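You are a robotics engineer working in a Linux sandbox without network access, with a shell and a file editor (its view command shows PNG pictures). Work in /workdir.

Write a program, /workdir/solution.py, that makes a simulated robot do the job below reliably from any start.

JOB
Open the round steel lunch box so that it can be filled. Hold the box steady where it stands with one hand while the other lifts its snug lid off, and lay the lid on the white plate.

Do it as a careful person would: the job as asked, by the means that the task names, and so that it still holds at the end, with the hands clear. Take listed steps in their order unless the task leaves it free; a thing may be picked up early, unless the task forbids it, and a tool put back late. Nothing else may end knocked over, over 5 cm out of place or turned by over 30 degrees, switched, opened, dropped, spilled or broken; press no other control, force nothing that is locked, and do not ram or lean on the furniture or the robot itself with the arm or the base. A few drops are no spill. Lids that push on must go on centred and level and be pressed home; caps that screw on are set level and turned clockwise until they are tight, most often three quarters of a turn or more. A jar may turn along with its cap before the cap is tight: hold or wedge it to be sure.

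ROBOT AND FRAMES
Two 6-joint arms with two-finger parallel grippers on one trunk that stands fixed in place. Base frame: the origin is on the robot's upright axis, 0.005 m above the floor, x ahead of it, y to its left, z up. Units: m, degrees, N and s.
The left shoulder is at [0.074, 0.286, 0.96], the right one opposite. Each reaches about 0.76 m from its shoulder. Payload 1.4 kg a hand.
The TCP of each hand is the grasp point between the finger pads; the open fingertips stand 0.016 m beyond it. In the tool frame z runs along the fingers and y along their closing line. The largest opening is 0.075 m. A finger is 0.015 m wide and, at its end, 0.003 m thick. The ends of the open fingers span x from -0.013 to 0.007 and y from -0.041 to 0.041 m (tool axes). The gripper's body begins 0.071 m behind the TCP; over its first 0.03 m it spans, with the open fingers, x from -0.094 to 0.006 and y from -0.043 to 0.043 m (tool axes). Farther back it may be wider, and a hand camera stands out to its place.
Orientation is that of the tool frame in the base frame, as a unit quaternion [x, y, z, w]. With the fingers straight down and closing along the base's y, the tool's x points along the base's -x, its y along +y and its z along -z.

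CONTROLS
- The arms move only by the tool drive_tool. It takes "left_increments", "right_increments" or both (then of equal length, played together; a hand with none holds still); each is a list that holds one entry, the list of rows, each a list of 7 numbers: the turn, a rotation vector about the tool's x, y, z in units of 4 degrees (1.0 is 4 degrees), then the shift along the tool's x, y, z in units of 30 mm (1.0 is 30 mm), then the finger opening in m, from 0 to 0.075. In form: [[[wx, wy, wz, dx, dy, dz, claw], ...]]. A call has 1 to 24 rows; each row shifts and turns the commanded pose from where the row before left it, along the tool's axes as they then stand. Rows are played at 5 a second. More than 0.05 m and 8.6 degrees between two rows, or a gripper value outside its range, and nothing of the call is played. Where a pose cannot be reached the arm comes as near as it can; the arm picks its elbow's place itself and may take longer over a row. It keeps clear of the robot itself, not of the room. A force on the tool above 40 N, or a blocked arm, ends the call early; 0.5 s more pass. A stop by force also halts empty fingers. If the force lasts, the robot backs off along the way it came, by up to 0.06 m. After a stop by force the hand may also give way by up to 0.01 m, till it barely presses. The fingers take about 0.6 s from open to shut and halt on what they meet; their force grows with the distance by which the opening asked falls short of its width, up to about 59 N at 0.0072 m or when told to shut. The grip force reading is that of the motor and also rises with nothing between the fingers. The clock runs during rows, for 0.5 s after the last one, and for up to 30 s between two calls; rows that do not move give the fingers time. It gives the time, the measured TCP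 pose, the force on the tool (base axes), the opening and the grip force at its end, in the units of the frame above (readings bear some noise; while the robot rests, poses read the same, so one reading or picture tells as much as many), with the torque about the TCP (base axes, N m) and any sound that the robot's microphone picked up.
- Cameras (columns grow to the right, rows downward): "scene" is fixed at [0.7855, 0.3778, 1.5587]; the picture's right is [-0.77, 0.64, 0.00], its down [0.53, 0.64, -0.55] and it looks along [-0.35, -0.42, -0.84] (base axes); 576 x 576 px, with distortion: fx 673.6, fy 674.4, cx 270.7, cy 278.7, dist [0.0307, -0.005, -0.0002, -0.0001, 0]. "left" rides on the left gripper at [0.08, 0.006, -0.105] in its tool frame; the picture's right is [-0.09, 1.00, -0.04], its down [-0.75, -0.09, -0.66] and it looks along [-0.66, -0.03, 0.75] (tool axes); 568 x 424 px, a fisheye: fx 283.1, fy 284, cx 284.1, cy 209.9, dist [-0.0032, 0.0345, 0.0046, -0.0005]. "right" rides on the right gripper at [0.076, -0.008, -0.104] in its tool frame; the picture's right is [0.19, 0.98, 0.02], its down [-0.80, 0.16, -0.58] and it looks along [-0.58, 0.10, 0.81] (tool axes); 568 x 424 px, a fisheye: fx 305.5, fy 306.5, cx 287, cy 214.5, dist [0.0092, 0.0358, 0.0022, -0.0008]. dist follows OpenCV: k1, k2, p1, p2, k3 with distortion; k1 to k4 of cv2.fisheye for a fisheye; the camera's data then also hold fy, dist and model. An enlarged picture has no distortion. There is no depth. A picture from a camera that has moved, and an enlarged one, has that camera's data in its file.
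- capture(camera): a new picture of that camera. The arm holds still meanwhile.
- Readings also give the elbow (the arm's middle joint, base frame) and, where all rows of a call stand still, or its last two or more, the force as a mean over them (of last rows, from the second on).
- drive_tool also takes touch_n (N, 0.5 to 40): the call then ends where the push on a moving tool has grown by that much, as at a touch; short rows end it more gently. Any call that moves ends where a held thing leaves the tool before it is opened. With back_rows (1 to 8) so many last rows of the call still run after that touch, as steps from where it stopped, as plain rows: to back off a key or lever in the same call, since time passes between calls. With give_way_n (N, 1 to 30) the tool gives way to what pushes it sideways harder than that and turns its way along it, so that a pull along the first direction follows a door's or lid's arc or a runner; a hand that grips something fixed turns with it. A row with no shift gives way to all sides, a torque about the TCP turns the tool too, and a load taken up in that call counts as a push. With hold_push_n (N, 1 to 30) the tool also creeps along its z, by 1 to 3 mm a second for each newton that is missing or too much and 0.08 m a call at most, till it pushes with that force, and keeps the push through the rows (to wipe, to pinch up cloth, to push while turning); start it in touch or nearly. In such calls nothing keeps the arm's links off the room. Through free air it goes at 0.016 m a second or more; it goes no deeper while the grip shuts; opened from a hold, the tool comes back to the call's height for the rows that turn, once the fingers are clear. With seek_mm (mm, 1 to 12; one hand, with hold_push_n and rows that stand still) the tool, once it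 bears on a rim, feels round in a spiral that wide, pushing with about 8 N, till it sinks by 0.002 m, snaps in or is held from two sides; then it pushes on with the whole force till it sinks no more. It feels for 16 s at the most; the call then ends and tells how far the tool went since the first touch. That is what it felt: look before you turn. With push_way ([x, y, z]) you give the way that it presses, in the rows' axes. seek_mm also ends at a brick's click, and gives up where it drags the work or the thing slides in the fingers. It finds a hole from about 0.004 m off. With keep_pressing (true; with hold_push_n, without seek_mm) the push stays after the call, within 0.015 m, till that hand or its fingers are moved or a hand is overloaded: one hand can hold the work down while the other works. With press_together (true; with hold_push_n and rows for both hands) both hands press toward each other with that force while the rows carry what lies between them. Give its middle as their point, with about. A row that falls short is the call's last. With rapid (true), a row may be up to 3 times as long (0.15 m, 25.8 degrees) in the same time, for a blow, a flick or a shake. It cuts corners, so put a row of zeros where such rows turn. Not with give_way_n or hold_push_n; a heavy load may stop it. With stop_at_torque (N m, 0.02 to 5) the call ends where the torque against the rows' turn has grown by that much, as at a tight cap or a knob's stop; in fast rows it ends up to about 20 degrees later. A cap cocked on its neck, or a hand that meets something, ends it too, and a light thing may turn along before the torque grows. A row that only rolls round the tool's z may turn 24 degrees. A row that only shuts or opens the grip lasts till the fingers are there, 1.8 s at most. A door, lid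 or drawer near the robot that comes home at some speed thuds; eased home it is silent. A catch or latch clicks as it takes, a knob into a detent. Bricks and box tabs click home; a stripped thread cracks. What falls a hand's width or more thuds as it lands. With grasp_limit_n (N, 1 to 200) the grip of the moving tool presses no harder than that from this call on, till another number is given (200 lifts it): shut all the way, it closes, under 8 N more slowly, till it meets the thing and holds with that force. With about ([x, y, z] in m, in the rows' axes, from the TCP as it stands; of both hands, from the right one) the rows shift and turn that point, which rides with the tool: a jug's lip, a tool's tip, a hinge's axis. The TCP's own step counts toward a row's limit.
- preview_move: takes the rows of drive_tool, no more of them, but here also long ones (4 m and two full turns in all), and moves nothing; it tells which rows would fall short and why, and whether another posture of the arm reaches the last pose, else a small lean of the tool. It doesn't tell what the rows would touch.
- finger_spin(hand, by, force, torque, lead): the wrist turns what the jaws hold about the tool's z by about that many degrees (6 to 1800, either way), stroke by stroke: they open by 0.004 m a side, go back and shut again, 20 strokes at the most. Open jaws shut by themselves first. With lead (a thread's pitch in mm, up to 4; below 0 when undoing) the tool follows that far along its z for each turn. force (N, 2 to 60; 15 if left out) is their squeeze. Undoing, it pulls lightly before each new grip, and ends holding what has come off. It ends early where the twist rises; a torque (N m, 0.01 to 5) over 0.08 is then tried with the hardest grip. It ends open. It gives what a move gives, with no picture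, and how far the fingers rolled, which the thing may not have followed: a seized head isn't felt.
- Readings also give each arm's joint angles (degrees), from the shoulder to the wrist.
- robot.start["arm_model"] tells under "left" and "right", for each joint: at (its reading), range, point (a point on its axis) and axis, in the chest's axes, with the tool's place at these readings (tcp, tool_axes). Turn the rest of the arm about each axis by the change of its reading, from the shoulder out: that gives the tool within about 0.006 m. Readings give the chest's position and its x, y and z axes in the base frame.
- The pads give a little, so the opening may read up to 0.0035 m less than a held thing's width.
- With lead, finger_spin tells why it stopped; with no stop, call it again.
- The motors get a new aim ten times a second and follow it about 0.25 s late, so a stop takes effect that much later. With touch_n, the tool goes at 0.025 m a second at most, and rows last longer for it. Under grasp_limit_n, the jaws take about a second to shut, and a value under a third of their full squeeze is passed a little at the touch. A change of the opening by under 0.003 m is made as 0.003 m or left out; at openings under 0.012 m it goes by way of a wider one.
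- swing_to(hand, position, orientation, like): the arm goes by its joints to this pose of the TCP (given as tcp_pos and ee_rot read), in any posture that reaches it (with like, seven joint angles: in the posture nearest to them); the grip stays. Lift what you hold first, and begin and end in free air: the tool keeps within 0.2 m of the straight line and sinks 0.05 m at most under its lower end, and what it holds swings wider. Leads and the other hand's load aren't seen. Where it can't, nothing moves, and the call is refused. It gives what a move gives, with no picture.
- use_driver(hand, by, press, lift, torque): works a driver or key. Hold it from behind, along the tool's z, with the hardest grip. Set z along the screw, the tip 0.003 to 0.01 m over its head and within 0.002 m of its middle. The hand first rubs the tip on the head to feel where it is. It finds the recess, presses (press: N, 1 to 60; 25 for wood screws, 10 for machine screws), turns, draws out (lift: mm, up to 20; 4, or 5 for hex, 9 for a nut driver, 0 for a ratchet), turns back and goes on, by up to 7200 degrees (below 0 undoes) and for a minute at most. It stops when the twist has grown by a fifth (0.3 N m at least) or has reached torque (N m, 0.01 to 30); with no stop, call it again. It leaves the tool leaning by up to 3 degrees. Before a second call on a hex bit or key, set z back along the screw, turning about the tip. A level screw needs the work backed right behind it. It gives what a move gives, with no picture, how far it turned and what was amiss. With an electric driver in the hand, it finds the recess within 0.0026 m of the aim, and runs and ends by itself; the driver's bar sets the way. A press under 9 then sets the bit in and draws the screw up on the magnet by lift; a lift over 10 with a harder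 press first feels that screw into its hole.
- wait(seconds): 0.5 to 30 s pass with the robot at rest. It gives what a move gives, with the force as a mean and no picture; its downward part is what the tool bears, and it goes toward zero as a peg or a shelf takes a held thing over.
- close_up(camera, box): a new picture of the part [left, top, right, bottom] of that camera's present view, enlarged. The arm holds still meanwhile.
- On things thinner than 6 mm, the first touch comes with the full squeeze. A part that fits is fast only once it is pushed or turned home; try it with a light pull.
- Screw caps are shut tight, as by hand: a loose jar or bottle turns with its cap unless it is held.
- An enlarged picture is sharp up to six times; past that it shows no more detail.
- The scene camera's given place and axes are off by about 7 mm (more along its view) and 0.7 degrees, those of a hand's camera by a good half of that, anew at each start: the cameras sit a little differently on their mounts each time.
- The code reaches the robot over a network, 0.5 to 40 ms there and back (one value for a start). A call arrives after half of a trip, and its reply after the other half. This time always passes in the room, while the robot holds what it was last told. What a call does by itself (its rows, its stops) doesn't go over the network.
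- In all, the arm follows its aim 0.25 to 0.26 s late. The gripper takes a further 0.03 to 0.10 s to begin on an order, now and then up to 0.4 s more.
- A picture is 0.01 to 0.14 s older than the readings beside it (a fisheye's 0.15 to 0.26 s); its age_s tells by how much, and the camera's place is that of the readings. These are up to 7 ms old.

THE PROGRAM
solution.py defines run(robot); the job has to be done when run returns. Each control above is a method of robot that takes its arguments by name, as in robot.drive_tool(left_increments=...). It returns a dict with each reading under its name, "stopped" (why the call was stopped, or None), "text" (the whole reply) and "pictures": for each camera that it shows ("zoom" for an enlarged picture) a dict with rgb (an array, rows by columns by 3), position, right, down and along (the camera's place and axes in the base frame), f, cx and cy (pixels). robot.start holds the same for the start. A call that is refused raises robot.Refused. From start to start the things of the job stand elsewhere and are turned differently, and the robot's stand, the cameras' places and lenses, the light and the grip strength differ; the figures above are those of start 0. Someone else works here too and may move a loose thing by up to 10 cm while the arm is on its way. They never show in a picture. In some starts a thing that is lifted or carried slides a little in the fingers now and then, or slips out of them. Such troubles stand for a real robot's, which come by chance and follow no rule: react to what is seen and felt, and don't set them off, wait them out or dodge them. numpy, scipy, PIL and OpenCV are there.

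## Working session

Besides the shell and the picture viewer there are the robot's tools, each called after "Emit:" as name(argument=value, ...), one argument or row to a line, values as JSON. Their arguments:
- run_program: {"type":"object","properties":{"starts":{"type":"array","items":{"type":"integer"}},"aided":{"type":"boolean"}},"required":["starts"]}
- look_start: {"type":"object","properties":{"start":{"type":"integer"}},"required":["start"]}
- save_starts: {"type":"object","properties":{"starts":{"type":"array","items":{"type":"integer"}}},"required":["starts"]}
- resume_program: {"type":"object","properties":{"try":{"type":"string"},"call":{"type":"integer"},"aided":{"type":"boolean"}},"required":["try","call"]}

Start 0 reads:
clock: 0.0
left_tcp_pos: [0.267, 0.0595, 0.9965]
left_ee_rot: [0.002, 1.0, 0.001, 0.003]
left_contact_force: [-0.3, 0.4, 0.8]
left_wrist_torque: [0.0, 0.01, 0.0]
left_grip_width: 0.0751
left_grip_force: 0.1
left_joint angles: [43.9, 16.7, 0.0, 81.6, 81.5, 90.3, 43.7]
left_elbow: [0.1292, 0.234, 1.2129]
right_tcp_pos: [0.2854, -0.1729, 0.9958]
right_ee_rot: [0.001, 1.0, 0.003, -0.001]
right_contact_force: [-0.3, -0.1, 0.7]
right_wrist_torque: [0.01, 0.02, -0.03]
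right_grip_width: 0.0751
right_grip_force: 0.0
right_joint angles: [25.1, 5.5, 0.0, 95.2, 79.2, 89.7, 25.2]
right_elbow: [0.1008, -0.2809, 1.223]
chest position: [-0.0001, -0.0, 0.96]
chest axes: [[1.0, 0.0004, 0.0], [-0.0004, 1.0, 0.0], [0.0, 0.0, 1.0]]
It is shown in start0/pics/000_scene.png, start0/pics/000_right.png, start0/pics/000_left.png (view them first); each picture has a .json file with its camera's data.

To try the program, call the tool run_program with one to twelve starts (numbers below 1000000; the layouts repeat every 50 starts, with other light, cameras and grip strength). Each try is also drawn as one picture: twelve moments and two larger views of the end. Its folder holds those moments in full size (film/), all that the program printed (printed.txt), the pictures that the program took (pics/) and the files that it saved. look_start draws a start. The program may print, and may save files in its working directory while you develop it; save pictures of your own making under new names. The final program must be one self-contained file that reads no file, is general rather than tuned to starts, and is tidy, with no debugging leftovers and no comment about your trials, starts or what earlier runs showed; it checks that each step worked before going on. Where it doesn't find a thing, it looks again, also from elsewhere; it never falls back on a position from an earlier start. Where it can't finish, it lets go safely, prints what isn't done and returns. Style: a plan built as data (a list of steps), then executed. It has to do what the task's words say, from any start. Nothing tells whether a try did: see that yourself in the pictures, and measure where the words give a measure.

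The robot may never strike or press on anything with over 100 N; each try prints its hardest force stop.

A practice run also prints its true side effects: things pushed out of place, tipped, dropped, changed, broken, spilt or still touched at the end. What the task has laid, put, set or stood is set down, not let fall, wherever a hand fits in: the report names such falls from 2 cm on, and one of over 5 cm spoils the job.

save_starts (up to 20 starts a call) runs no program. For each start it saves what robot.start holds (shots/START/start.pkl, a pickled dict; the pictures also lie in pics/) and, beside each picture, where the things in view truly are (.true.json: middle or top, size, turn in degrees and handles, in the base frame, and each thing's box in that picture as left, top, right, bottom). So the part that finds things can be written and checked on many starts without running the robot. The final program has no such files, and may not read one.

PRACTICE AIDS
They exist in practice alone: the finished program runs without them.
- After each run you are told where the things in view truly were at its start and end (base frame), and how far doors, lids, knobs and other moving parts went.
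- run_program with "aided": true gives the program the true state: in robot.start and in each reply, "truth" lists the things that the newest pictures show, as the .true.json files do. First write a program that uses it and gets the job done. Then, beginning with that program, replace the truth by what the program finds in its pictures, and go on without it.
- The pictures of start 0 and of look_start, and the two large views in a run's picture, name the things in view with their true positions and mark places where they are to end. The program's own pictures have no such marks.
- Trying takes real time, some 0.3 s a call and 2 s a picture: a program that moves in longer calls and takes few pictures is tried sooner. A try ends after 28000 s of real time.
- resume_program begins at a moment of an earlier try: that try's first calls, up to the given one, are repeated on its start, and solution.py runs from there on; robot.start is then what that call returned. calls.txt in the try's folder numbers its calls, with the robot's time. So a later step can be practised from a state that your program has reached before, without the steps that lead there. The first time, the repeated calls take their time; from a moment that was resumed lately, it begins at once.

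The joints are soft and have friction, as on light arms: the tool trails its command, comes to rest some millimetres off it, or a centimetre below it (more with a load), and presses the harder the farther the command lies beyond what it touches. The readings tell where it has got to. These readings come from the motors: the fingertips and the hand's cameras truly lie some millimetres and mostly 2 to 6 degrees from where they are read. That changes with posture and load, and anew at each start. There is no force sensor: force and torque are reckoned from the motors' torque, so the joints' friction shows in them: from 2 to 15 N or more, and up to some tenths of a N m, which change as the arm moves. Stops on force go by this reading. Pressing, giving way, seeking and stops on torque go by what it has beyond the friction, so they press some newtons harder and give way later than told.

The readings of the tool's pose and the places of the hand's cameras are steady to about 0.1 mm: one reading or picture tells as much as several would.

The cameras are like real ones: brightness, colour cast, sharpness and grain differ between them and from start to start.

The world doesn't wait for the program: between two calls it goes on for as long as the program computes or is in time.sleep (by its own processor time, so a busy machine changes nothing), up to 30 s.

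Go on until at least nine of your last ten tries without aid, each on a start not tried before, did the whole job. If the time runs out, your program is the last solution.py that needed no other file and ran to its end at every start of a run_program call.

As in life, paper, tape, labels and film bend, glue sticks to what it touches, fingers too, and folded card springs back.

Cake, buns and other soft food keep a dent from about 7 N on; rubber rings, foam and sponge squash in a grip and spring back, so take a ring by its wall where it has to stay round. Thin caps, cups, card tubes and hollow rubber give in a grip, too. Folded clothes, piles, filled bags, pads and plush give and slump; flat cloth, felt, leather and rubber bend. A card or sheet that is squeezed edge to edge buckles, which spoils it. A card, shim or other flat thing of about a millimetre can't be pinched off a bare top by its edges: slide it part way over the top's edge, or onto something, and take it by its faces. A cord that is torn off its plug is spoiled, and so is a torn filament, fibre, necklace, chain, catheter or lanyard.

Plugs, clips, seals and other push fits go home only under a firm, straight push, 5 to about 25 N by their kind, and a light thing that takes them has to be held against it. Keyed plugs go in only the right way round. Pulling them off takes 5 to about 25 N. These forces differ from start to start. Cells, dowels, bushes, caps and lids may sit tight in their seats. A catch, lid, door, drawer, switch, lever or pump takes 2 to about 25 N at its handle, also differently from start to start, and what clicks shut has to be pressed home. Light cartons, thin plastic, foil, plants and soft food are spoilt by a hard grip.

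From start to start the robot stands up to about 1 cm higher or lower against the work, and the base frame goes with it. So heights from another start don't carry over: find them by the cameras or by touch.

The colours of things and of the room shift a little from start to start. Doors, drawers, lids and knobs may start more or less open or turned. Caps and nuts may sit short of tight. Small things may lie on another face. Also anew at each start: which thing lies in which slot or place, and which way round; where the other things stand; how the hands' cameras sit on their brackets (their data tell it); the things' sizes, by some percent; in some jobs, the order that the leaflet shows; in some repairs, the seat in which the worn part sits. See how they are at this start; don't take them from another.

```bash
cd /workdir; ls -laR . | head -50; cat start0/pics/*.json; nproc; python3 -c "import cv2,scipy,numpy;print(cv2.__version__,scipy.__version__,numpy.__version__)"
```

```text
.:
total 16
drwxr-xr-x  4 agent agent 4096 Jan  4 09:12 .
drwxr-xr-x 22 root  root  4096 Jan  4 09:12 ..
drwxr-xr-x  2 agent agent 4096 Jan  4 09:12 pics
drwxr-xr-x  3 agent agent 4096 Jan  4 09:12 start0

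./pics:
total 8
drwxr-xr-x 2 agent agent 4096 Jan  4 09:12 .
drwxr-xr-x 4 agent agent 4096 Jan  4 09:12 ..

./start0:
total 12
drwxr-xr-x 3 agent agent 4096 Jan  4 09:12 .
drwxr-xr-x 4 agent agent 4096 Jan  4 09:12 ..
drwxr-xr-x 2 agent agent 4096 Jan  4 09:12 pics

./start0/pics:
total 1048
drwxr-xr-x 2 agent agent   4096 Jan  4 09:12 .
drwxr-xr-x 3 agent agent   4096 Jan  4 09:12 ..
-rw-r--r-- 1 agent agent    274 Jan  1  1970 000_left.json
-rw-r--r-- 1 agent agent 338474 Jan  1  1970 000_left.png
-rw-r--r-- 1 agent agent    276 Jan  1  1970 000_right.json
-rw-r--r-- 1 agent agent 278191 Jan  1  1970 000_right.png
-rw-r--r-- 1 agent agent    277 Jan  1  1970 000_scene.json
-rw-r--r-- 1 agent agent 430701 Jan  1  1970 000_scene.png
{"position": [0.1865, 0.0657, 1.1001], "right": [0.0938, 0.9947, 0.0418], "down": [0.7436, -0.0979, 0.6614], "along": [0.662, -0.031, -0.7488], "f": 283.1, "cx": 284.1, "cy": 209.9, "fy": 284.0, "dist": [-0.0032, 0.0345, 0.0046, -0.0005], "model": "fisheye", "age_s": 0.236}{"position": [0.2086, -0.1814, 1.0981], "right": [-0.1861, 0.9825, -0.0081], "down": [0.7976, 0.1559, 0.5827], "along": [0.5738, 0.1019, -0.8127], "f": 305.5, "cx": 287.0, "cy": 214.5, "fy": 306.5, "dist": [0.0092, 0.0358, 0.0022, -0.0008], "model": "fisheye", "age_s": 0.255}{"position": [0.7855, 0.3778, 1.5587], "right": [-0.7704, 0.6375, 0.0], "down": [0.5332, 0.6444, -0.5481], "along": [-0.3495, -0.4223, -0.8364], "f": 673.6, "cx": 270.7, "cy": 278.7, "fy": 674.4, "dist": [0.0307, -0.005, -0.0002, -0.0001, 0], "model": "radial", "age_s": 0.072}2
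4.12.0 1.16.1 2.3.5
```

View /workdir/start0/pics/000_scene.png

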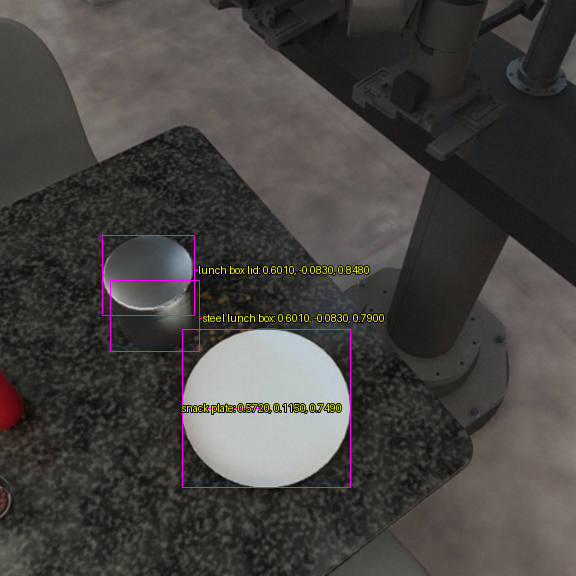

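View /workdir/start0/pics/000_right.png

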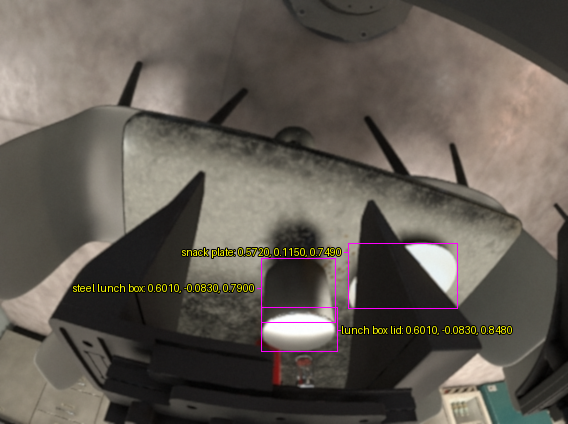

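View /workdir/start0/pics/000_left.png

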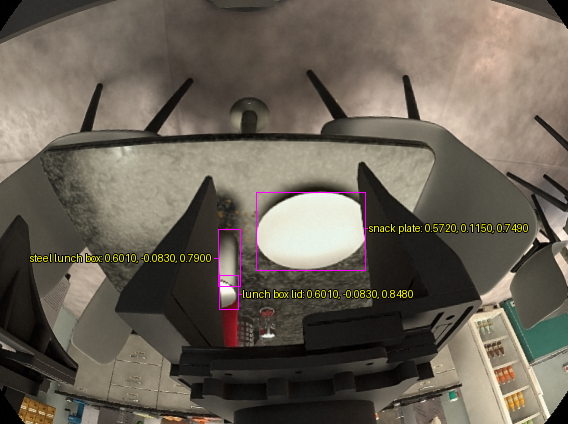

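Emit:
save_starts(
  starts=[0,1,2,3,4,5,6,7,8,9,10,11,12,13,14,15,16,17,18,19],
)

```text
shots/0: start.pkl, pics/000_scene.true.json, pics/000_right.true.json, pics/000_left.true.json
shots/1: start.pkl, pics/000_scene.true.json, pics/000_right.true.json, pics/000_left.true.json
shots/2: start.pkl, pics/000_scene.true.json, pics/000_right.true.json, pics/000_left.true.json
shots/3: start.pkl, pics/000_scene.true.json, pics/000_right.true.json, pics/000_left.true.json
shots/4: start.pkl, pics/000_scene.true.json, pics/000_right.true.json, pics/000_left.true.json
shots/5: start.pkl, pics/000_scene.true.json, pics/000_right.true.json, pics/000_left.true.json
shots/6: start.pkl, pics/000_scene.true.json, pics/000_right.true.json, pics/000_left.true.json
shots/7: start.pkl, pics/000_scene.true.json, pics/000_right.true.json, pics/000_left.true.json
shots/8: start.pkl, pics/000_scene.true.json, pics/000_right.true.json, pics/000_left.true.json
shots/9: start.pkl, pics/000_scene.true.json, pics/000_right.true.json, pics/000_left.true.json
shots/10: start.pkl, pics/000_scene.true.json, pics/000_right.true.json, pics/000_left.true.json
shots/11: start.pkl, pics/000_scene.true.json, pics/000_right.true.json, pics/000_left.true.json
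shots/12: start.pkl, pics/000_scene.true.json, pics/000_right.true.json, pics/000_left.true.json
shots/13: start.pkl, pics/000_scene.true.json, pics/000_right.true.json, pics/000_left.true.json
shots/14: start.pkl, pics/000_scene.true.json, pics/000_right.true.json, pics/000_left.true.json
shots/15: start.pkl, pics/000_scene.true.json, pics/000_right.true.json, pics/000_left.true.json
shots/16: start.pkl, pics/000_scene.true.json, pics/000_right.true.json, pics/000_left.true.json
shots/17: start.pkl, pics/000_scene.true.json, pics/000_right.true.json, pics/000_left.true.json
shots/18: start.pkl, pics/000_scene.true.json, pics/000_right.true.json, pics/000_left.true.json
shots/19: start.pkl, pics/000_scene.true.json, pics/000_right.true.json, pics/000_left.true.json
```

```bash
cd /workdir; ls shots/0/pics; cat shots/0/pics/000_scene.true.json; echo; cat shots/0/pics/000_right.true.json; echo; python3 -c "
import pickle
d=pickle.load(open('shots/0/start.pkl','rb'))
for k,v in d.items():
    if k=='pictures':
        for c,p in v.items(): print(c,{a:(b if a!='rgb' else b.shape) for a,b in p.items()})
    else: print(k,':',v)
"
python3 -c "
import json
for s in range(20):
    d=json.load(open(f'/workdir/shots/{s}/pics/000_scene.true.json'))
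    print(s,d)
"
```

```text
000_left.json
000_left.png
000_left.true.json
000_right.json
000_right.png
000_right.true.json
000_scene.json
000_scene.png
000_scene.true.json
{"time_s": 0.0, "things": [{"name": "steel lunch box", "centre": [0.601, -0.083, 0.79], "size": [0.11, 0.11, 0.1], "yaw": -58.0, "tilt": 0, "foot_top_z": [0.74, 0.84], "box": [110, 280, 199, 351]}, {"name": "snack plate", "centre": [0.572, 0.115, 0.749], "size": [0.21, 0.2, 0.019], "yaw": -5.0, "tilt": 0, "foot_top_z": [0.74, 0.758], "box": [182, 329, 350, 487]}, {"name": "lunch box lid", "centre": [0.601, -0.083, 0.848], "size": [0.114, 0.114, 0.014], "yaw": -58.0, "tilt": 0, "foot_top_z": [0.841, 0.855], "box": [102, 235, 194, 315]}]}
{"time_s": 0.0, "things": [{"name": "steel lunch box", "centre": [0.601, -0.083, 0.79], "size": [0.11, 0.11, 0.1], "yaw": -58.0, "tilt": 0, "foot_top_z": [0.74, 0.84], "box": [261, 258, 335, 322]}, {"name": "snack plate", "centre": [0.572, 0.115, 0.749], "size": [0.21, 0.2, 0.019], "yaw": -5.0, "tilt": 0, "foot_top_z": [0.74, 0.758], "box": [348, 243, 457, 308]}, {"name": "lunch box lid", "centre": [0.601, -0.083, 0.848], "size": [0.114, 0.114, 0.014], "yaw": -58.0, "tilt": 0, "foot_top_z": [0.841, 0.855], "box": [261, 307, 337, 351]}]}
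stopped : None
text : clock: 0.0
left_tcp_pos: [0.267, 0.0595, 0.9965]
left_ee_rot: [0.002, 1.0, 0.001, 0.003]
left_contact_force: [-0.3, 0.4, 0.8]
left_wrist_torque: [0.0, 0.01, 0.0]
left_grip_width: 0.0751
left_grip_force: 0.1
left_joint angles: [43.9, 16.7, 0.0, 81.6, 81.5, 90.3, 43.7]
left_elbow: [0.1292, 0.234, 1.2129]
right_tcp_pos: [0.2854, -0.1729, 0.9958]
right_ee_rot: [0.001, 1.0, 0.003, -0.001]
right_contact_force: [-0.3, -0.1, 0.7]
right_wrist_torque: [0.01, 0.02, -0.03]
right_grip_width: 0.0751
right_grip_force: 0.0
right_joint angles: [25.1, 5.5, 0.0, 95.2, 79.2, 89.7, 25.2]
right_elbow: [0.1008, -0.2809, 1.223]
chest position: [-0.0001, -0.0, 0.96]
chest axes: [[1.0, 0.0004, 0.0], [-0.0004, 1.0, 0.0], [0.0, 0.0, 1.0]]
clock : 0.0
left_tcp_pos : [0.267, 0.0595, 0.9965]
left_ee_rot : [0.002, 1.0, 0.001, 0.003]
left_contact_force : [-0.3, 0.4, 0.8]
left_wrist_torque : [0.0, 0.01, 0.0]
left_grip_width : 0.0751
left_grip_force : 0.1
left_joint angles : [43.9, 16.7, 0.0, 81.6, 81.5, 90.3, 43.7]
left_elbow : [0.1292, 0.234, 1.2129]
right_tcp_pos : [0.2854, -0.1729, 0.9958]
right_ee_rot : [0.001, 1.0, 0.003, -0.001]
right_contact_force : [-0.3, -0.1, 0.7]
right_wrist_torque : [0.01, 0.02, -0.03]
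right_grip_width : 0.0751
right_grip_force : 0.0
right_joint angles : [25.1, 5.5, 0.0, 95.2, 79.2, 89.7, 25.2]
right_elbow : [0.1008, -0.2809, 1.223]
chest position : [-0.0001, -0.0, 0.96]
chest axes : [[1.0, 0.0004, 0.0], [-0.0004, 1.0, 0.0], [0.0, 0.0, 1.0]]
scene {'position': array([0.7855, 0.3778, 1.5587]), 'right': array([-0.7704,  0.6375,  0.    ]), 'down': array([ 0.5332,  0.6444, -0.5481]), 'along': array([-0.3495, -0.4223, -0.8364]), 'f': 673.6, 'cx': 270.7, 'cy': 278.7, 'fy': 674.4, 'dist': array([ 0.0307, -0.005 , -0.0002, -0.0001,  0.    ]), 'model': 'radial', 'age_s': 0.072, 'rgb': (576, 576, 3)}
right {'position': array([ 0.2086, -0.1814,  1.0981]), 'right': array([-0.1861,  0.9825, -0.0081]), 'down': array([0.7976, 0.1559, 0.5827]), 'along': array([ 0.5738,  0.1019, -0.8127]), 'f': 305.5, 'cx': 287.0, 'cy': 214.5, 'fy': 306.5, 'dist': array([ 0.0092,  0.0358,  0.0022, -0.0008]), 'model': 'fisheye', 'age_s': 0.255, 'rgb': (424, 568, 3)}
left {'position': array([0.1865, 0.0657, 1.1001]), 'right': array([0.0938, 0.9947, 0.0418]), 'down': array([ 0.7436, -0.0979,  0.6614]), 'along': array([ 0.662 , -0.031 , -0.7488]), 'f': 283.1, 'cx': 284.1, 'cy': 209.9, 'fy': 284.0, 'dist': array([-0.0032,  0.0345,  0.0046, -0.0005]), 'model': 'fisheye', 'age_s': 0.236, 'rgb': (424, 568, 3)}
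arm_model : {'left': {'at': [43.92, 16.67, 0.0, 81.62, 81.5, 90.3, 43.74], 'range': [[-148.0, 173.0], [-88.0, 118.0], [0.0, 0.0], [2.0, 175.0], [-88.0, 88.0], [2.0, 178.0], [-118.0, 118.0]], 'point': [[0.06, 0.3, -0.0409], [0.0744, 0.2861, 0.0], [0.0744, 0.2861, 0.0], [0.1289, 0.2336, 0.2529], [0.3098, 0.0594, 0.277], [0.3385, 0.0318, 0.2031], [0.3102, 0.0593, 0.1677]], 'axis': [[0.0, 0.0, -1.0], [0.6937, 0.7203, 0.0], [0.0, 0.0, 0.0], [0.6937, 0.7203, 0.0], [0.6937, 0.7203, 0.0], [0.7203, -0.6937, 0.0037], [-0.0063, -0.0012, 1.0]], 'slides': [False, False, False, False, False, False, False], 'tcp': [0.267, 0.0596, 0.0364], 'tool_axes': [[-1.0, 0.0031, -0.0063], [0.0031, 1.0, 0.0013], [0.0063, 0.0012, -1.0]]}, 'right': {'at': [25.1, 5.55, 0.0, 95.21, 79.17, 89.72, 25.17], 'range': [[-148.0, 173.0], [-88.0, 118.0], [0.0, 0.0], [2.0, 175.0], [-88.0, 88.0], [2.0, 178.0], [-118.0, 118.0]], 'point': [[0.06, -0.3, -0.0409], [0.0781, -0.2915, 0.0], [0.0781, -0.2915, 0.0], [0.1012, -0.2807, 0.2628], [0.3293, -0.1738, 0.276], [0.3652, -0.1571, 0.202], [0.3294, -0.1736, 0.1667]], 'axis': [[0.0, 0.0, 1.0], [-0.4241, 0.9056, 0.0], [0.0, 0.0, 0.0], [-0.4241, 0.9056, 0.0], [-0.4241, 0.9056, 0.0], [-0.9056, -0.4241, -0.0013], [-0.001, 0.005, -1.0]], 'slides': [False, False, False, False, False, False, False], 'tcp': [0.2853, -0.1729, 0.0357], 'tool_axes': [[-1.0, 0.0014, 0.001], [0.0014, 1.0, 0.005], [-0.001, 0.005, -1.0]]}}
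0 {'time_s': 0.0, 'things': [{'name': 'steel lunch box', 'centre': [0.601, -0.083, 0.79], 'size': [0.11, 0.11, 0.1], 'yaw': -58.0, 'tilt': 0, 'foot_top_z': [0.74, 0.84], 'box': [110, 280, 199, 351]}, {'name': 'snack plate', 'centre': [0.572, 0.115, 0.749], 'size': [0.21, 0.2, 0.019], 'yaw': -5.0, 'tilt': 0, 'foot_top_z': [0.74, 0.758], 'box': [182, 329, 350, 487]}, {'name': 'lunch box lid', 'centre': [0.601, -0.083, 0.848], 'size': [0.114, 0.114, 0.014], 'yaw': -58.0, 'tilt': 0, 'foot_top_z': [0.841, 0.855], 'box': [102, 235, 194, 315]}]}
1 {'time_s': 0.0, 'things': [{'name': 'steel lunch box', 'centre': [0.646, -0.147, 0.794], 'size': [0.11, 0.11, 0.1], 'yaw': 0.0, 'tilt': 0, 'foot_top_z': [0.744, 0.844], 'box': [83, 453, 210, 573]}, {'name': 'snack plate', 'centre': [0.557, 0.131, 0.753], 'size': [0.21, 0.2, 0.019], 'yaw': -5.0, 'tilt': 0, 'foot_top_z': [0.744, 0.763], 'box': [308, 364, 501, 492]}, {'name': 'lunch box lid', 'centre': [0.646, -0.147, 0.852], 'size': [0.114, 0.114, 0.014], 'yaw': 0.0, 'tilt': 0, 'foot_top_z': [0.845, 0.859], 'box': [77, 401, 206, 496]}]}
2 {'time_s': 0.0, 'things': [{'name': 'steel lunch box', 'centre': [0.672, 0.019, 0.786], 'size': [0.11, 0.11, 0.1], 'yaw': -105.0, 'tilt': 0, 'foot_top_z': [0.736, 0.836], 'box': [159, 261, 243, 336]}, {'name': 'snack plate', 'centre': [0.542, 0.228, 0.746], 'size': [0.21, 0.2, 0.019], 'yaw': 4.0, 'tilt': 0, 'foot_top_z': [0.736, 0.755], 'box': [225, 350, 400, 502]}, {'name': 'lunch box lid', 'centre': [0.672, 0.019, 0.844], 'size': [0.114, 0.114, 0.014], 'yaw': -105.0, 'tilt': 0, 'foot_top_z': [0.837, 0.851], 'box': [155, 223, 242, 285]}]}
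3 {'time_s': 0.0, 'things': [{'name': 'steel lunch box', 'centre': [0.62, -0.035, 0.791], 'size': [0.11, 0.11, 0.1], 'yaw': -35.0, 'tilt': 0, 'foot_top_z': [0.741, 0.841], 'box': [230, 397, 309, 467]}, {'name': 'snack plate', 'centre': [0.53, 0.22, 0.75], 'size': [0.21, 0.2, 0.019], 'yaw': -2.0, 'tilt': 0, 'foot_top_z': [0.741, 0.76], 'box': [331, 299, 461, 386]}, {'name': 'lunch box lid', 'centre': [0.62, -0.035, 0.849], 'size': [0.114, 0.114, 0.014], 'yaw': -35.0, 'tilt': 0, 'foot_top_z': [0.842, 0.856], 'box': [228, 354, 311, 419]}, {'name': 'nozzle cap', 'centre': [0.736, 0.103, 0.928], 'size': [0.04, 0.04, 0.052], 'yaw': 6.0, 'tilt': 0, 'foot_top_z': [0.902, 0.954], 'box': [387, 351, 420, 394]}]}
4 {'time_s': 0.0, 'things': [{'name': 'steel lunch box', 'centre': [0.634, -0.073, 0.802], 'size': [0.11, 0.11, 0.1], 'yaw': 73.0, 'tilt': 0, 'foot_top_z': [0.752, 0.852], 'box': [313, 365, 416, 445]}, {'name': 'snack plate', 'centre': [0.559, 0.134, 0.762], 'size': [0.21, 0.2, 0.019], 'yaw': -5.0, 'tilt': 0, 'foot_top_z': [0.752, 0.771], 'box': [244, 173, 408, 307]}, {'name': 'lunch box lid', 'centre': [0.634, -0.073, 0.861], 'size': [0.114, 0.114, 0.014], 'yaw': 73.0, 'tilt': 0, 'foot_top_z': [0.854, 0.868], 'box': [315, 308, 426, 410]}]}
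5 {'time_s': 0.0, 'things': [{'name': 'steel lunch box', 'centre': [0.705, -0.054, 0.805], 'size': [0.11, 0.11, 0.1], 'yaw': 76.0, 'tilt': 0, 'foot_top_z': [0.755, 0.855], 'box': [336, 378, 449, 474]}, {'name': 'snack plate', 'centre': [0.565, 0.212, 0.764], 'size': [0.21, 0.2, 0.019], 'yaw': 2.0, 'tilt': 0, 'foot_top_z': [0.755, 0.773], 'box': [157, 199, 321, 316]}]}
6 {'time_s': 0.0, 'things': [{'name': 'steel lunch box', 'centre': [0.61, -0.032, 0.797], 'size': [0.11, 0.11, 0.1], 'yaw': -88.0, 'tilt': 0, 'foot_top_z': [0.747, 0.847], 'box': [218, 419, 308, 496]}, {'name': 'snack plate', 'centre': [0.562, 0.249, 0.756], 'size': [0.21, 0.2, 0.019], 'yaw': 2.0, 'tilt': 0, 'foot_top_z': [0.747, 0.766], 'box': [345, 310, 484, 408]}, {'name': 'lunch box lid', 'centre': [0.61, -0.032, 0.855], 'size': [0.114, 0.114, 0.014], 'yaw': -88.0, 'tilt': 0, 'foot_top_z': [0.848, 0.862], 'box': [215, 369, 310, 446]}]}
7 {'time_s': 0.0, 'things': [{'name': 'steel lunch box', 'centre': [0.533, 0.045, 0.804], 'size': [0.11, 0.11, 0.1], 'yaw': 81.0, 'tilt': 0, 'foot_top_z': [0.754, 0.854], 'box': [181, 311, 263, 379]}, {'name': 'snack plate', 'centre': [0.491, 0.248, 0.763], 'size': [0.21, 0.2, 0.019], 'yaw': 5.0, 'tilt': 0, 'foot_top_z': [0.754, 0.773], 'box': [276, 338, 432, 477]}, {'name': 'lunch box lid', 'centre': [0.533, 0.045, 0.862], 'size': [0.114, 0.114, 0.014], 'yaw': 81.0, 'tilt': 0, 'foot_top_z': [0.855, 0.869], 'box': [176, 268, 261, 338]}]}
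8 {'time_s': 0.0, 'things': [{'name': 'steel lunch box', 'centre': [0.53, -0.096, 0.79], 'size': [0.11, 0.11, 0.1], 'yaw': -163.0, 'tilt': 0, 'foot_top_z': [0.74, 0.84], 'box': [148, 366, 240, 439]}, {'name': 'snack plate', 'centre': [0.51, 0.142, 0.749], 'size': [0.21, 0.2, 0.019], 'yaw': -4.0, 'tilt': 0, 'foot_top_z': [0.74, 0.759], 'box': [293, 369, 461, 523]}, {'name': 'lunch box lid', 'centre': [0.53, -0.096, 0.848], 'size': [0.114, 0.114, 0.014], 'yaw': -163.0, 'tilt': 0, 'foot_top_z': [0.841, 0.855], 'box': [141, 318, 237, 402]}, {'name': 'nozzle cap', 'centre': [0.696, -0.027, 0.927], 'size': [0.04, 0.04, 0.052], 'yaw': -55.0, 'tilt': 0, 'foot_top_z': [0.901, 0.953], 'box': [150, 458, 194, 503]}]}
9 {'time_s': 0.0, 'things': [{'name': 'steel lunch box', 'centre': [0.665, 0.055, 0.803], 'size': [0.11, 0.11, 0.1], 'yaw': 179.0, 'tilt': 0, 'foot_top_z': [0.753, 0.853], 'box': [134, 445, 250, 538]}, {'name': 'snack plate', 'centre': [0.555, 0.229, 0.762], 'size': [0.21, 0.2, 0.019], 'yaw': 2.0, 'tilt': 0, 'foot_top_z': [0.753, 0.772], 'box': [272, 326, 462, 488]}, {'name': 'lunch box lid', 'centre': [0.665, 0.055, 0.861], 'size': [0.114, 0.114, 0.014], 'yaw': 179.0, 'tilt': 0, 'foot_top_z': [0.854, 0.868], 'box': [125, 382, 247, 493]}]}
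10 {'time_s': 0.0, 'things': [{'name': 'steel lunch box', 'centre': [0.548, -0.039, 0.792], 'size': [0.11, 0.11, 0.1], 'yaw': -60.0, 'tilt': 0, 'foot_top_z': [0.742, 0.842], 'box': [233, 411, 323, 480]}, {'name': 'snack plate', 'centre': [0.579, 0.159, 0.751], 'size': [0.21, 0.2, 0.019], 'yaw': -6.0, 'tilt': 0, 'foot_top_z': [0.742, 0.76], 'box': [334, 317, 489, 443]}, {'name': 'lunch box lid', 'centre': [0.548, -0.039, 0.85], 'size': [0.114, 0.114, 0.014], 'yaw': -60.0, 'tilt': 0, 'foot_top_z': [0.843, 0.857], 'box': [229, 353, 326, 437]}]}
11 {'time_s': 0.0, 'things': [{'name': 'steel lunch box', 'centre': [0.717, -0.053, 0.799], 'size': [0.11, 0.11, 0.1], 'yaw': 0.0, 'tilt': 0, 'foot_top_z': [0.749, 0.849], 'box': [200, 448, 283, 515]}, {'name': 'snack plate', 'centre': [0.614, 0.139, 0.759], 'size': [0.21, 0.2, 0.019], 'yaw': -4.0, 'tilt': 0, 'foot_top_z': [0.749, 0.768], 'box': [277, 337, 415, 443]}]}
12 {'time_s': 0.0, 'things': [{'name': 'steel lunch box', 'centre': [0.566, -0.014, 0.79], 'size': [0.11, 0.11, 0.1], 'yaw': -98.0, 'tilt': 0, 'foot_top_z': [0.74, 0.84], 'box': [156, 413, 266, 510]}, {'name': 'snack plate', 'centre': [0.559, 0.218, 0.749], 'size': [0.21, 0.2, 0.019], 'yaw': 0.0, 'tilt': 0, 'foot_top_z': [0.74, 0.759], 'box': [328, 356, 519, 506]}, {'name': 'lunch box lid', 'centre': [0.566, -0.014, 0.848], 'size': [0.114, 0.114, 0.014], 'yaw': -98.0, 'tilt': 0, 'foot_top_z': [0.841, 0.855], 'box': [150, 357, 265, 451]}]}
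13 {'time_s': 0.0, 'things': [{'name': 'steel lunch box', 'centre': [0.622, -0.061, 0.8], 'size': [0.11, 0.11, 0.1], 'yaw': -135.0, 'tilt': 0, 'foot_top_z': [0.75, 0.85], 'box': [321, 438, 428, 529]}, {'name': 'snack plate', 'centre': [0.528, 0.182, 0.76], 'size': [0.21, 0.2, 0.019], 'yaw': 3.0, 'tilt': 0, 'foot_top_z': [0.75, 0.769], 'box': [346, 262, 502, 375]}, {'name': 'lunch box lid', 'centre': [0.622, -0.061, 0.859], 'size': [0.114, 0.114, 0.014], 'yaw': -135.0, 'tilt': 0, 'foot_top_z': [0.852, 0.866], 'box': [322, 381, 435, 481]}]}
14 {'time_s': 0.0, 'things': [{'name': 'steel lunch box', 'centre': [0.58, -0.152, 0.804], 'size': [0.11, 0.11, 0.1], 'yaw': 103.0, 'tilt': 0, 'foot_top_z': [0.754, 0.854], 'box': [148, 290, 235, 367]}, {'name': 'snack plate', 'centre': [0.563, 0.105, 0.763], 'size': [0.21, 0.2, 0.019], 'yaw': -7.0, 'tilt': 0, 'foot_top_z': [0.754, 0.772], 'box': [274, 347, 445, 486]}, {'name': 'lunch box lid', 'centre': [0.58, -0.152, 0.862], 'size': [0.114, 0.114, 0.014], 'yaw': 103.0, 'tilt': 0, 'foot_top_z': [0.855, 0.869], 'box': [144, 253, 231, 314]}]}
15 {'time_s': 0.0, 'things': [{'name': 'steel lunch box', 'centre': [0.61, -0.019, 0.788], 'size': [0.11, 0.11, 0.1], 'yaw': -18.0, 'tilt': 0, 'foot_top_z': [0.738, 0.838], 'box': [153, 316, 244, 398]}, {'name': 'snack plate', 'centre': [0.558, 0.171, 0.747], 'size': [0.21, 0.2, 0.019], 'yaw': 1.0, 'tilt': 0, 'foot_top_z': [0.738, 0.757], 'box': [261, 341, 436, 479]}, {'name': 'lunch box lid', 'centre': [0.61, -0.019, 0.846], 'size': [0.114, 0.114, 0.014], 'yaw': -18.0, 'tilt': 0, 'foot_top_z': [0.839, 0.853], 'box': [149, 274, 244, 342]}]}
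16 {'time_s': 0.0, 'things': [{'name': 'steel lunch box', 'centre': [0.507, 0.003, 0.803], 'size': [0.11, 0.11, 0.1], 'yaw': 13.0, 'tilt': 0, 'foot_top_z': [0.753, 0.853], 'box': [154, 353, 234, 429]}, {'name': 'snack plate', 'centre': [0.491, 0.203, 0.763], 'size': [0.21, 0.2, 0.019], 'yaw': 3.0, 'tilt': 0, 'foot_top_z': [0.753, 0.772], 'box': [258, 369, 406, 464]}, {'name': 'lunch box lid', 'centre': [0.507, 0.003, 0.861], 'size': [0.114, 0.114, 0.014], 'yaw': 13.0, 'tilt': 0, 'foot_top_z': [0.854, 0.868], 'box': [152, 321, 233, 372]}]}
17 {'time_s': 0.0, 'things': [{'name': 'steel lunch box', 'centre': [0.601, 0.026, 0.792], 'size': [0.11, 0.11, 0.1], 'yaw': 17.0, 'tilt': 0, 'foot_top_z': [0.742, 0.842], 'box': [250, 453, 357, 520]}, {'name': 'snack plate', 'centre': [0.506, 0.243, 0.752], 'size': [0.21, 0.2, 0.019], 'yaw': 0.0, 'tilt': 0, 'foot_top_z': [0.742, 0.761], 'box': [292, 224, 465, 370]}, {'name': 'lunch box lid', 'centre': [0.601, 0.026, 0.851], 'size': [0.114, 0.114, 0.014], 'yaw': 17.0, 'tilt': 0, 'foot_top_z': [0.844, 0.858], 'box': [246, 377, 364, 490]}]}
18 {'time_s': 0.0, 'things': [{'name': 'steel lunch box', 'centre': [0.613, 0.069, 0.803], 'size': [0.11, 0.11, 0.1], 'yaw': -3.0, 'tilt': 0, 'foot_top_z': [0.753, 0.853], 'box': [345, 416, 457, 520]}, {'name': 'snack plate', 'centre': [0.498, 0.242, 0.762], 'size': [0.21, 0.2, 0.019], 'yaw': 2.0, 'tilt': 0, 'foot_top_z': [0.753, 0.772], 'box': [329, 287, 492, 391]}, {'name': 'lunch box lid', 'centre': [0.613, 0.069, 0.861], 'size': [0.114, 0.114, 0.014], 'yaw': -3.0, 'tilt': 0, 'foot_top_z': [0.854, 0.868], 'box': [347, 365, 463, 458]}, {'name': 'nozzle cap', 'centre': [0.713, 0.116, 0.94], 'size': [0.04, 0.04, 0.052], 'yaw': -52.0, 'tilt': 0, 'foot_top_z': [0.914, 0.966], 'box': [509, 355, 559, 416]}]}
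19 {'time_s': 0.0, 'things': [{'name': 'steel lunch box', 'centre': [0.656, -0.114, 0.795], 'size': [0.11, 0.11, 0.1], 'yaw': 134.0, 'tilt': 0, 'foot_top_z': [0.745, 0.845], 'box': [322, 403, 401, 467]}, {'name': 'snack plate', 'centre': [0.575, 0.103, 0.754], 'size': [0.21, 0.2, 0.019], 'yaw': -6.0, 'tilt': 0, 'foot_top_z': [0.745, 0.764], 'box': [306, 264, 431, 361]}, {'name': 'lunch box lid', 'centre': [0.656, -0.114, 0.853], 'size': [0.114, 0.114, 0.014], 'yaw': 134.0, 'tilt': 0, 'foot_top_z': [0.846, 0.86], 'box': [324, 361, 406, 433]}]}
```

Emit:
save_starts(
  starts=[20,21,22,23,24,25,26,27,28,29],
)

```text
shots/20: start.pkl, pics/000_scene.true.json, pics/000_right.true.json, pics/000_left.true.json
shots/21: start.pkl, pics/000_scene.true.json, pics/000_right.true.json, pics/000_left.true.json
shots/22: start.pkl, pics/000_scene.true.json, pics/000_right.true.json, pics/000_left.true.json
shots/23: start.pkl, pics/000_scene.true.json, pics/000_right.true.json, pics/000_left.true.json
shots/24: start.pkl, pics/000_scene.true.json, pics/000_right.true.json, pics/000_left.true.json
shots/25: start.pkl, pics/000_scene.true.json, pics/000_right.true.json, pics/000_left.true.json
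shots/26: start.pkl, pics/000_scene.true.json, pics/000_right.true.json, pics/000_left.true.json
shots/27: start.pkl, pics/000_scene.true.json, pics/000_right.true.json, pics/000_left.true.json
shots/28: start.pkl, pics/000_scene.true.json, pics/000_right.true.json, pics/000_left.true.json
shots/29: start.pkl, pics/000_scene.true.json, pics/000_right.true.json, pics/000_left.true.json
```

```bash
cd /workdir; mkdir -p dev; cat > dev/mont.py <<'E'
import sys
from PIL import Image, ImageDraw
def mont(files,out,cols=4,w=None,labels=None):
    ims=[Image.open(f).convert('RGB') if isinstance(f,str) else Image.fromarray(f) for f in files]
    if w: ims=[i.resize((w,int(i.height*w/i.width)),Image.LANCZOS) for i in ims]
    W=max(i.width for i in ims);H=max(i.height for i in ims)
    rows=(len(ims)+cols-1)//cols
    M=Image.new('RGB',(W*cols,H*rows))
    for k,i in enumerate(ims):
        M.paste(i,(k%cols*W,k//cols*H))
        if labels: ImageDraw.Draw(M).text((k%cols*W+3,k//cols*H+3),str(labels[k]),fill=(255,255,0))
    M.save(out)
if __name__=='__main__':
    mont(sys.argv[4:],sys.argv[1],int(sys.argv[2]),int(sys.argv[3]) or None,labels=[f[-40:] for f in sys.argv[4:]])
E
python3 dev/mont.py dev/m1.png 4 480 shots/{0..11}/pics/000_scene.png; python3 dev/mont.py dev/m2.png 4 480 shots/{12..23}/pics/000_scene.png
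```

```text
(no output)
```

View /workdir/dev/m1.png

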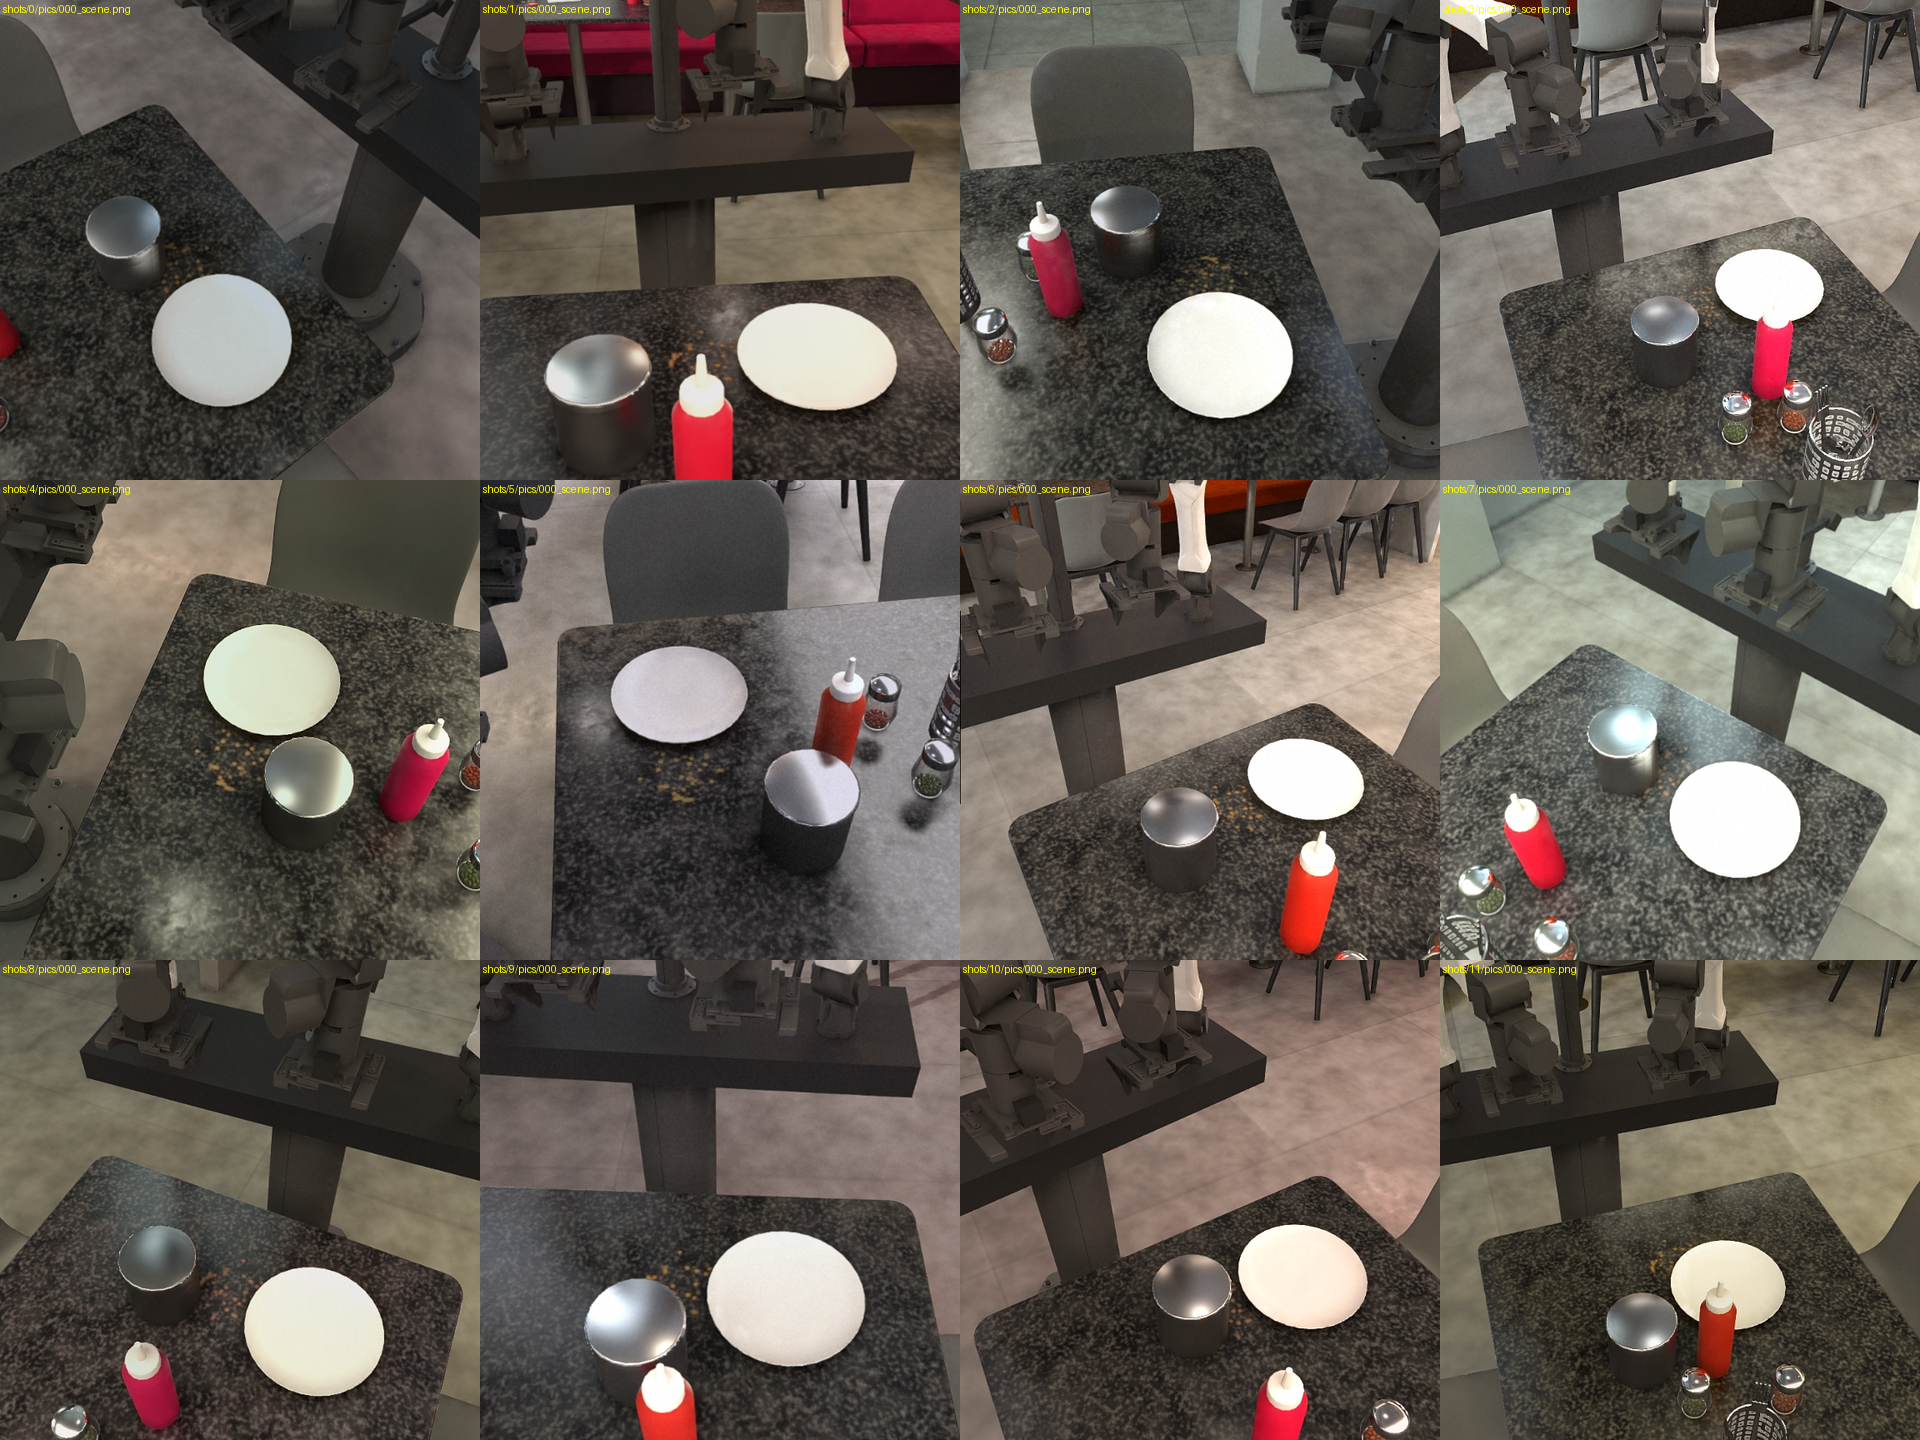

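View /workdir/dev/m2.png

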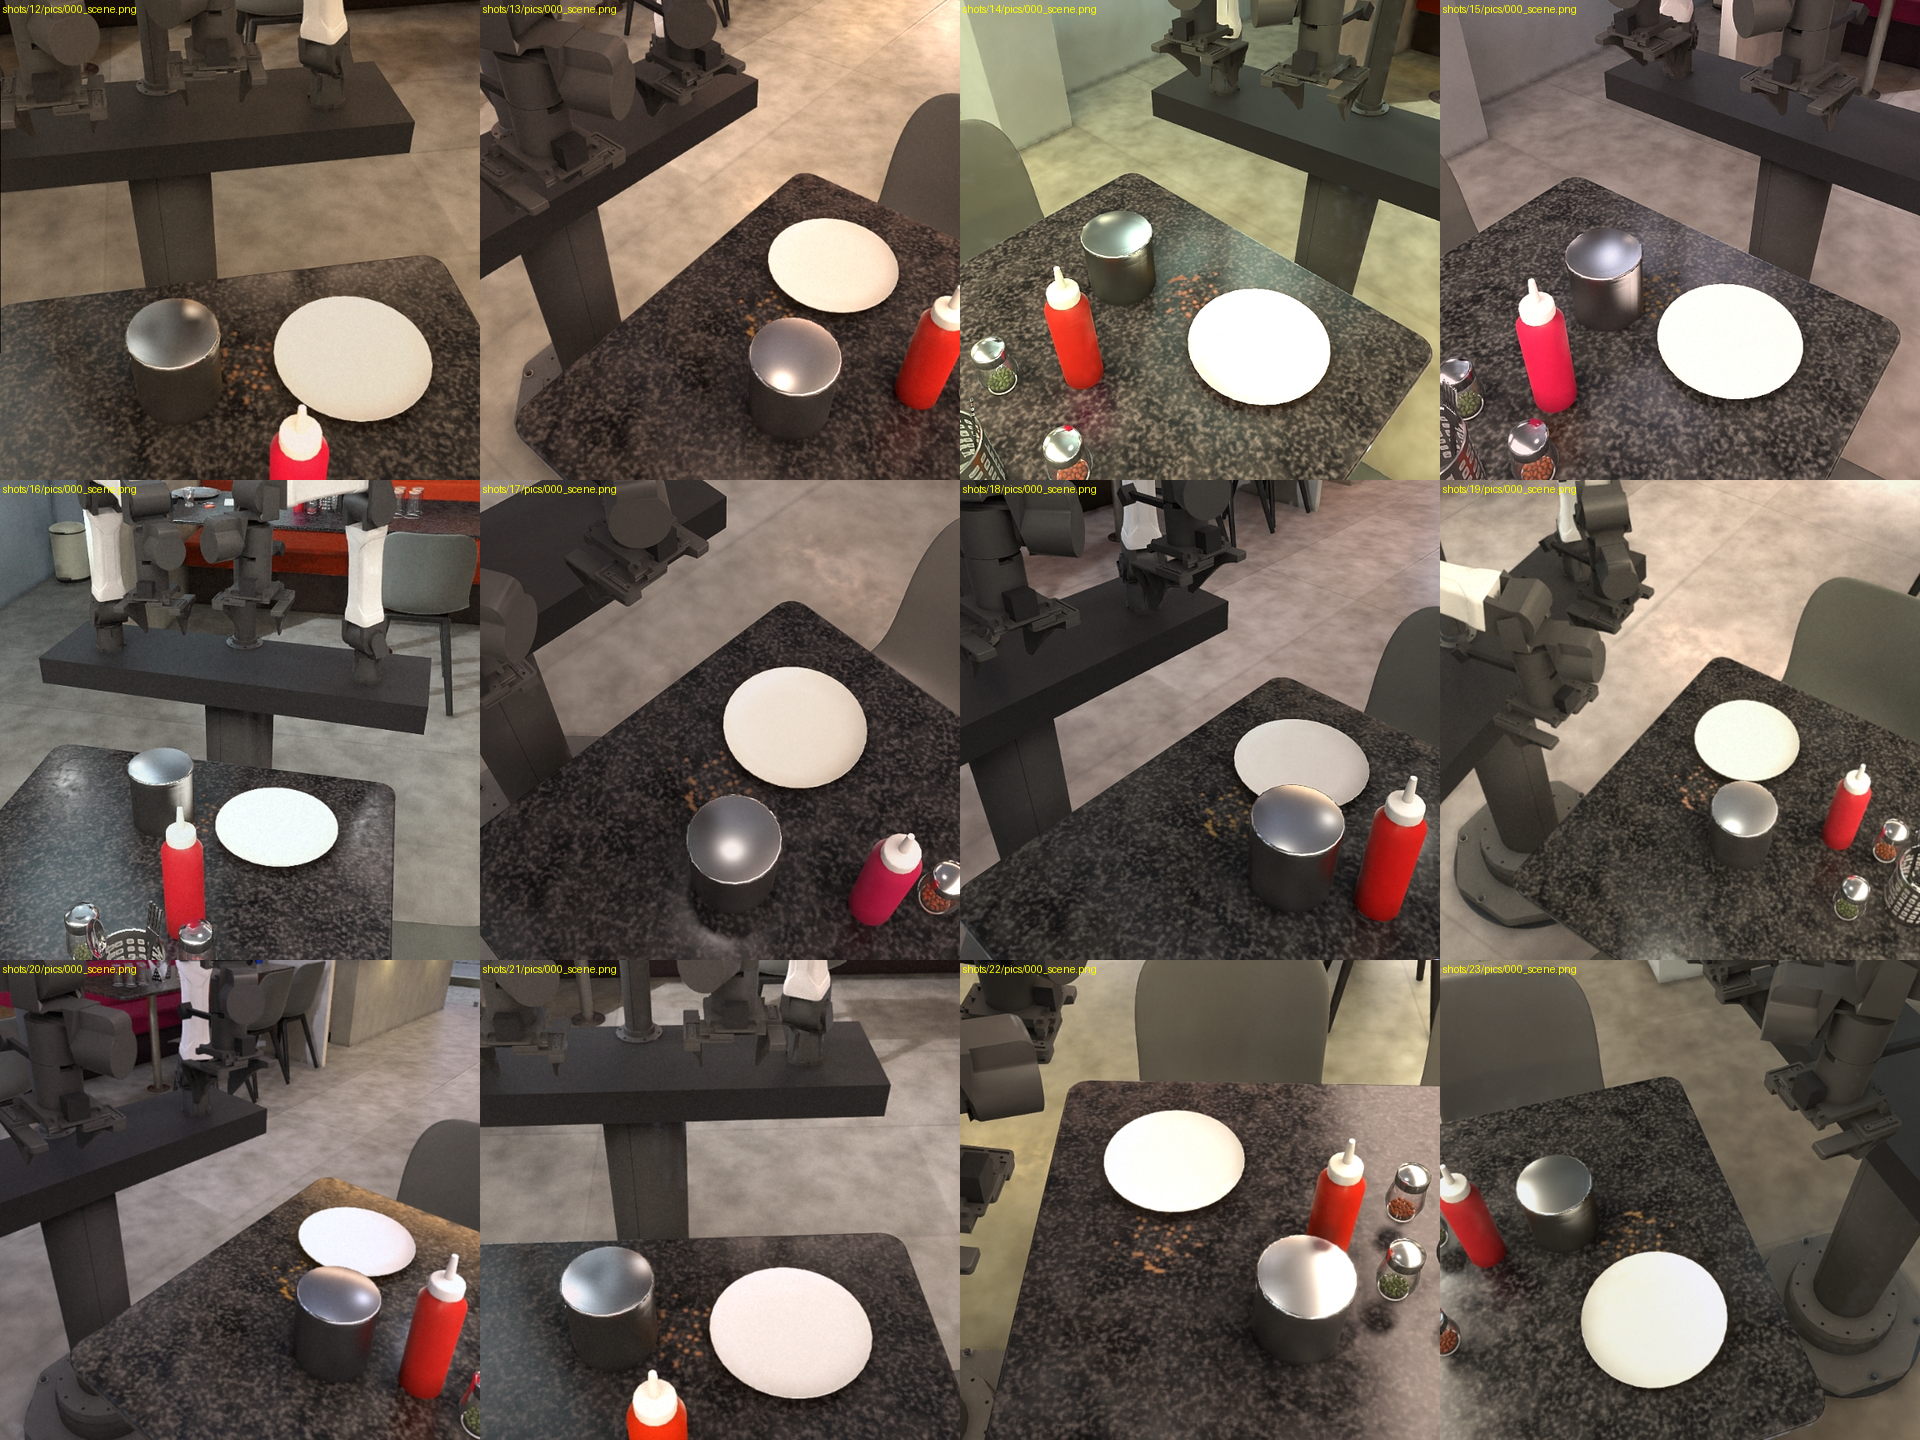

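```bash
cd /workdir; cat > solution.py <<'E'
import numpy as np
def run(robot):
    s=robot.start
    print(s.get('truth'))
    print([m for m in dir(robot) if not m.startswith('_')])
    r=robot.capture(camera='scene')
    print(r.keys()); print(r['text'])
    for box in ([70,390,220,576],[70,420,150,500],[140,420,220,500],[0,0,130,220],[230,40,380,180]):
        r=robot.close_up(camera='scene',box=box)
        print(r['text'])
        print({k:(v if k!='rgb' else v.shape) for k,v in r['pictures']['zoom'].items()})
E
```

```text
(no output)
```

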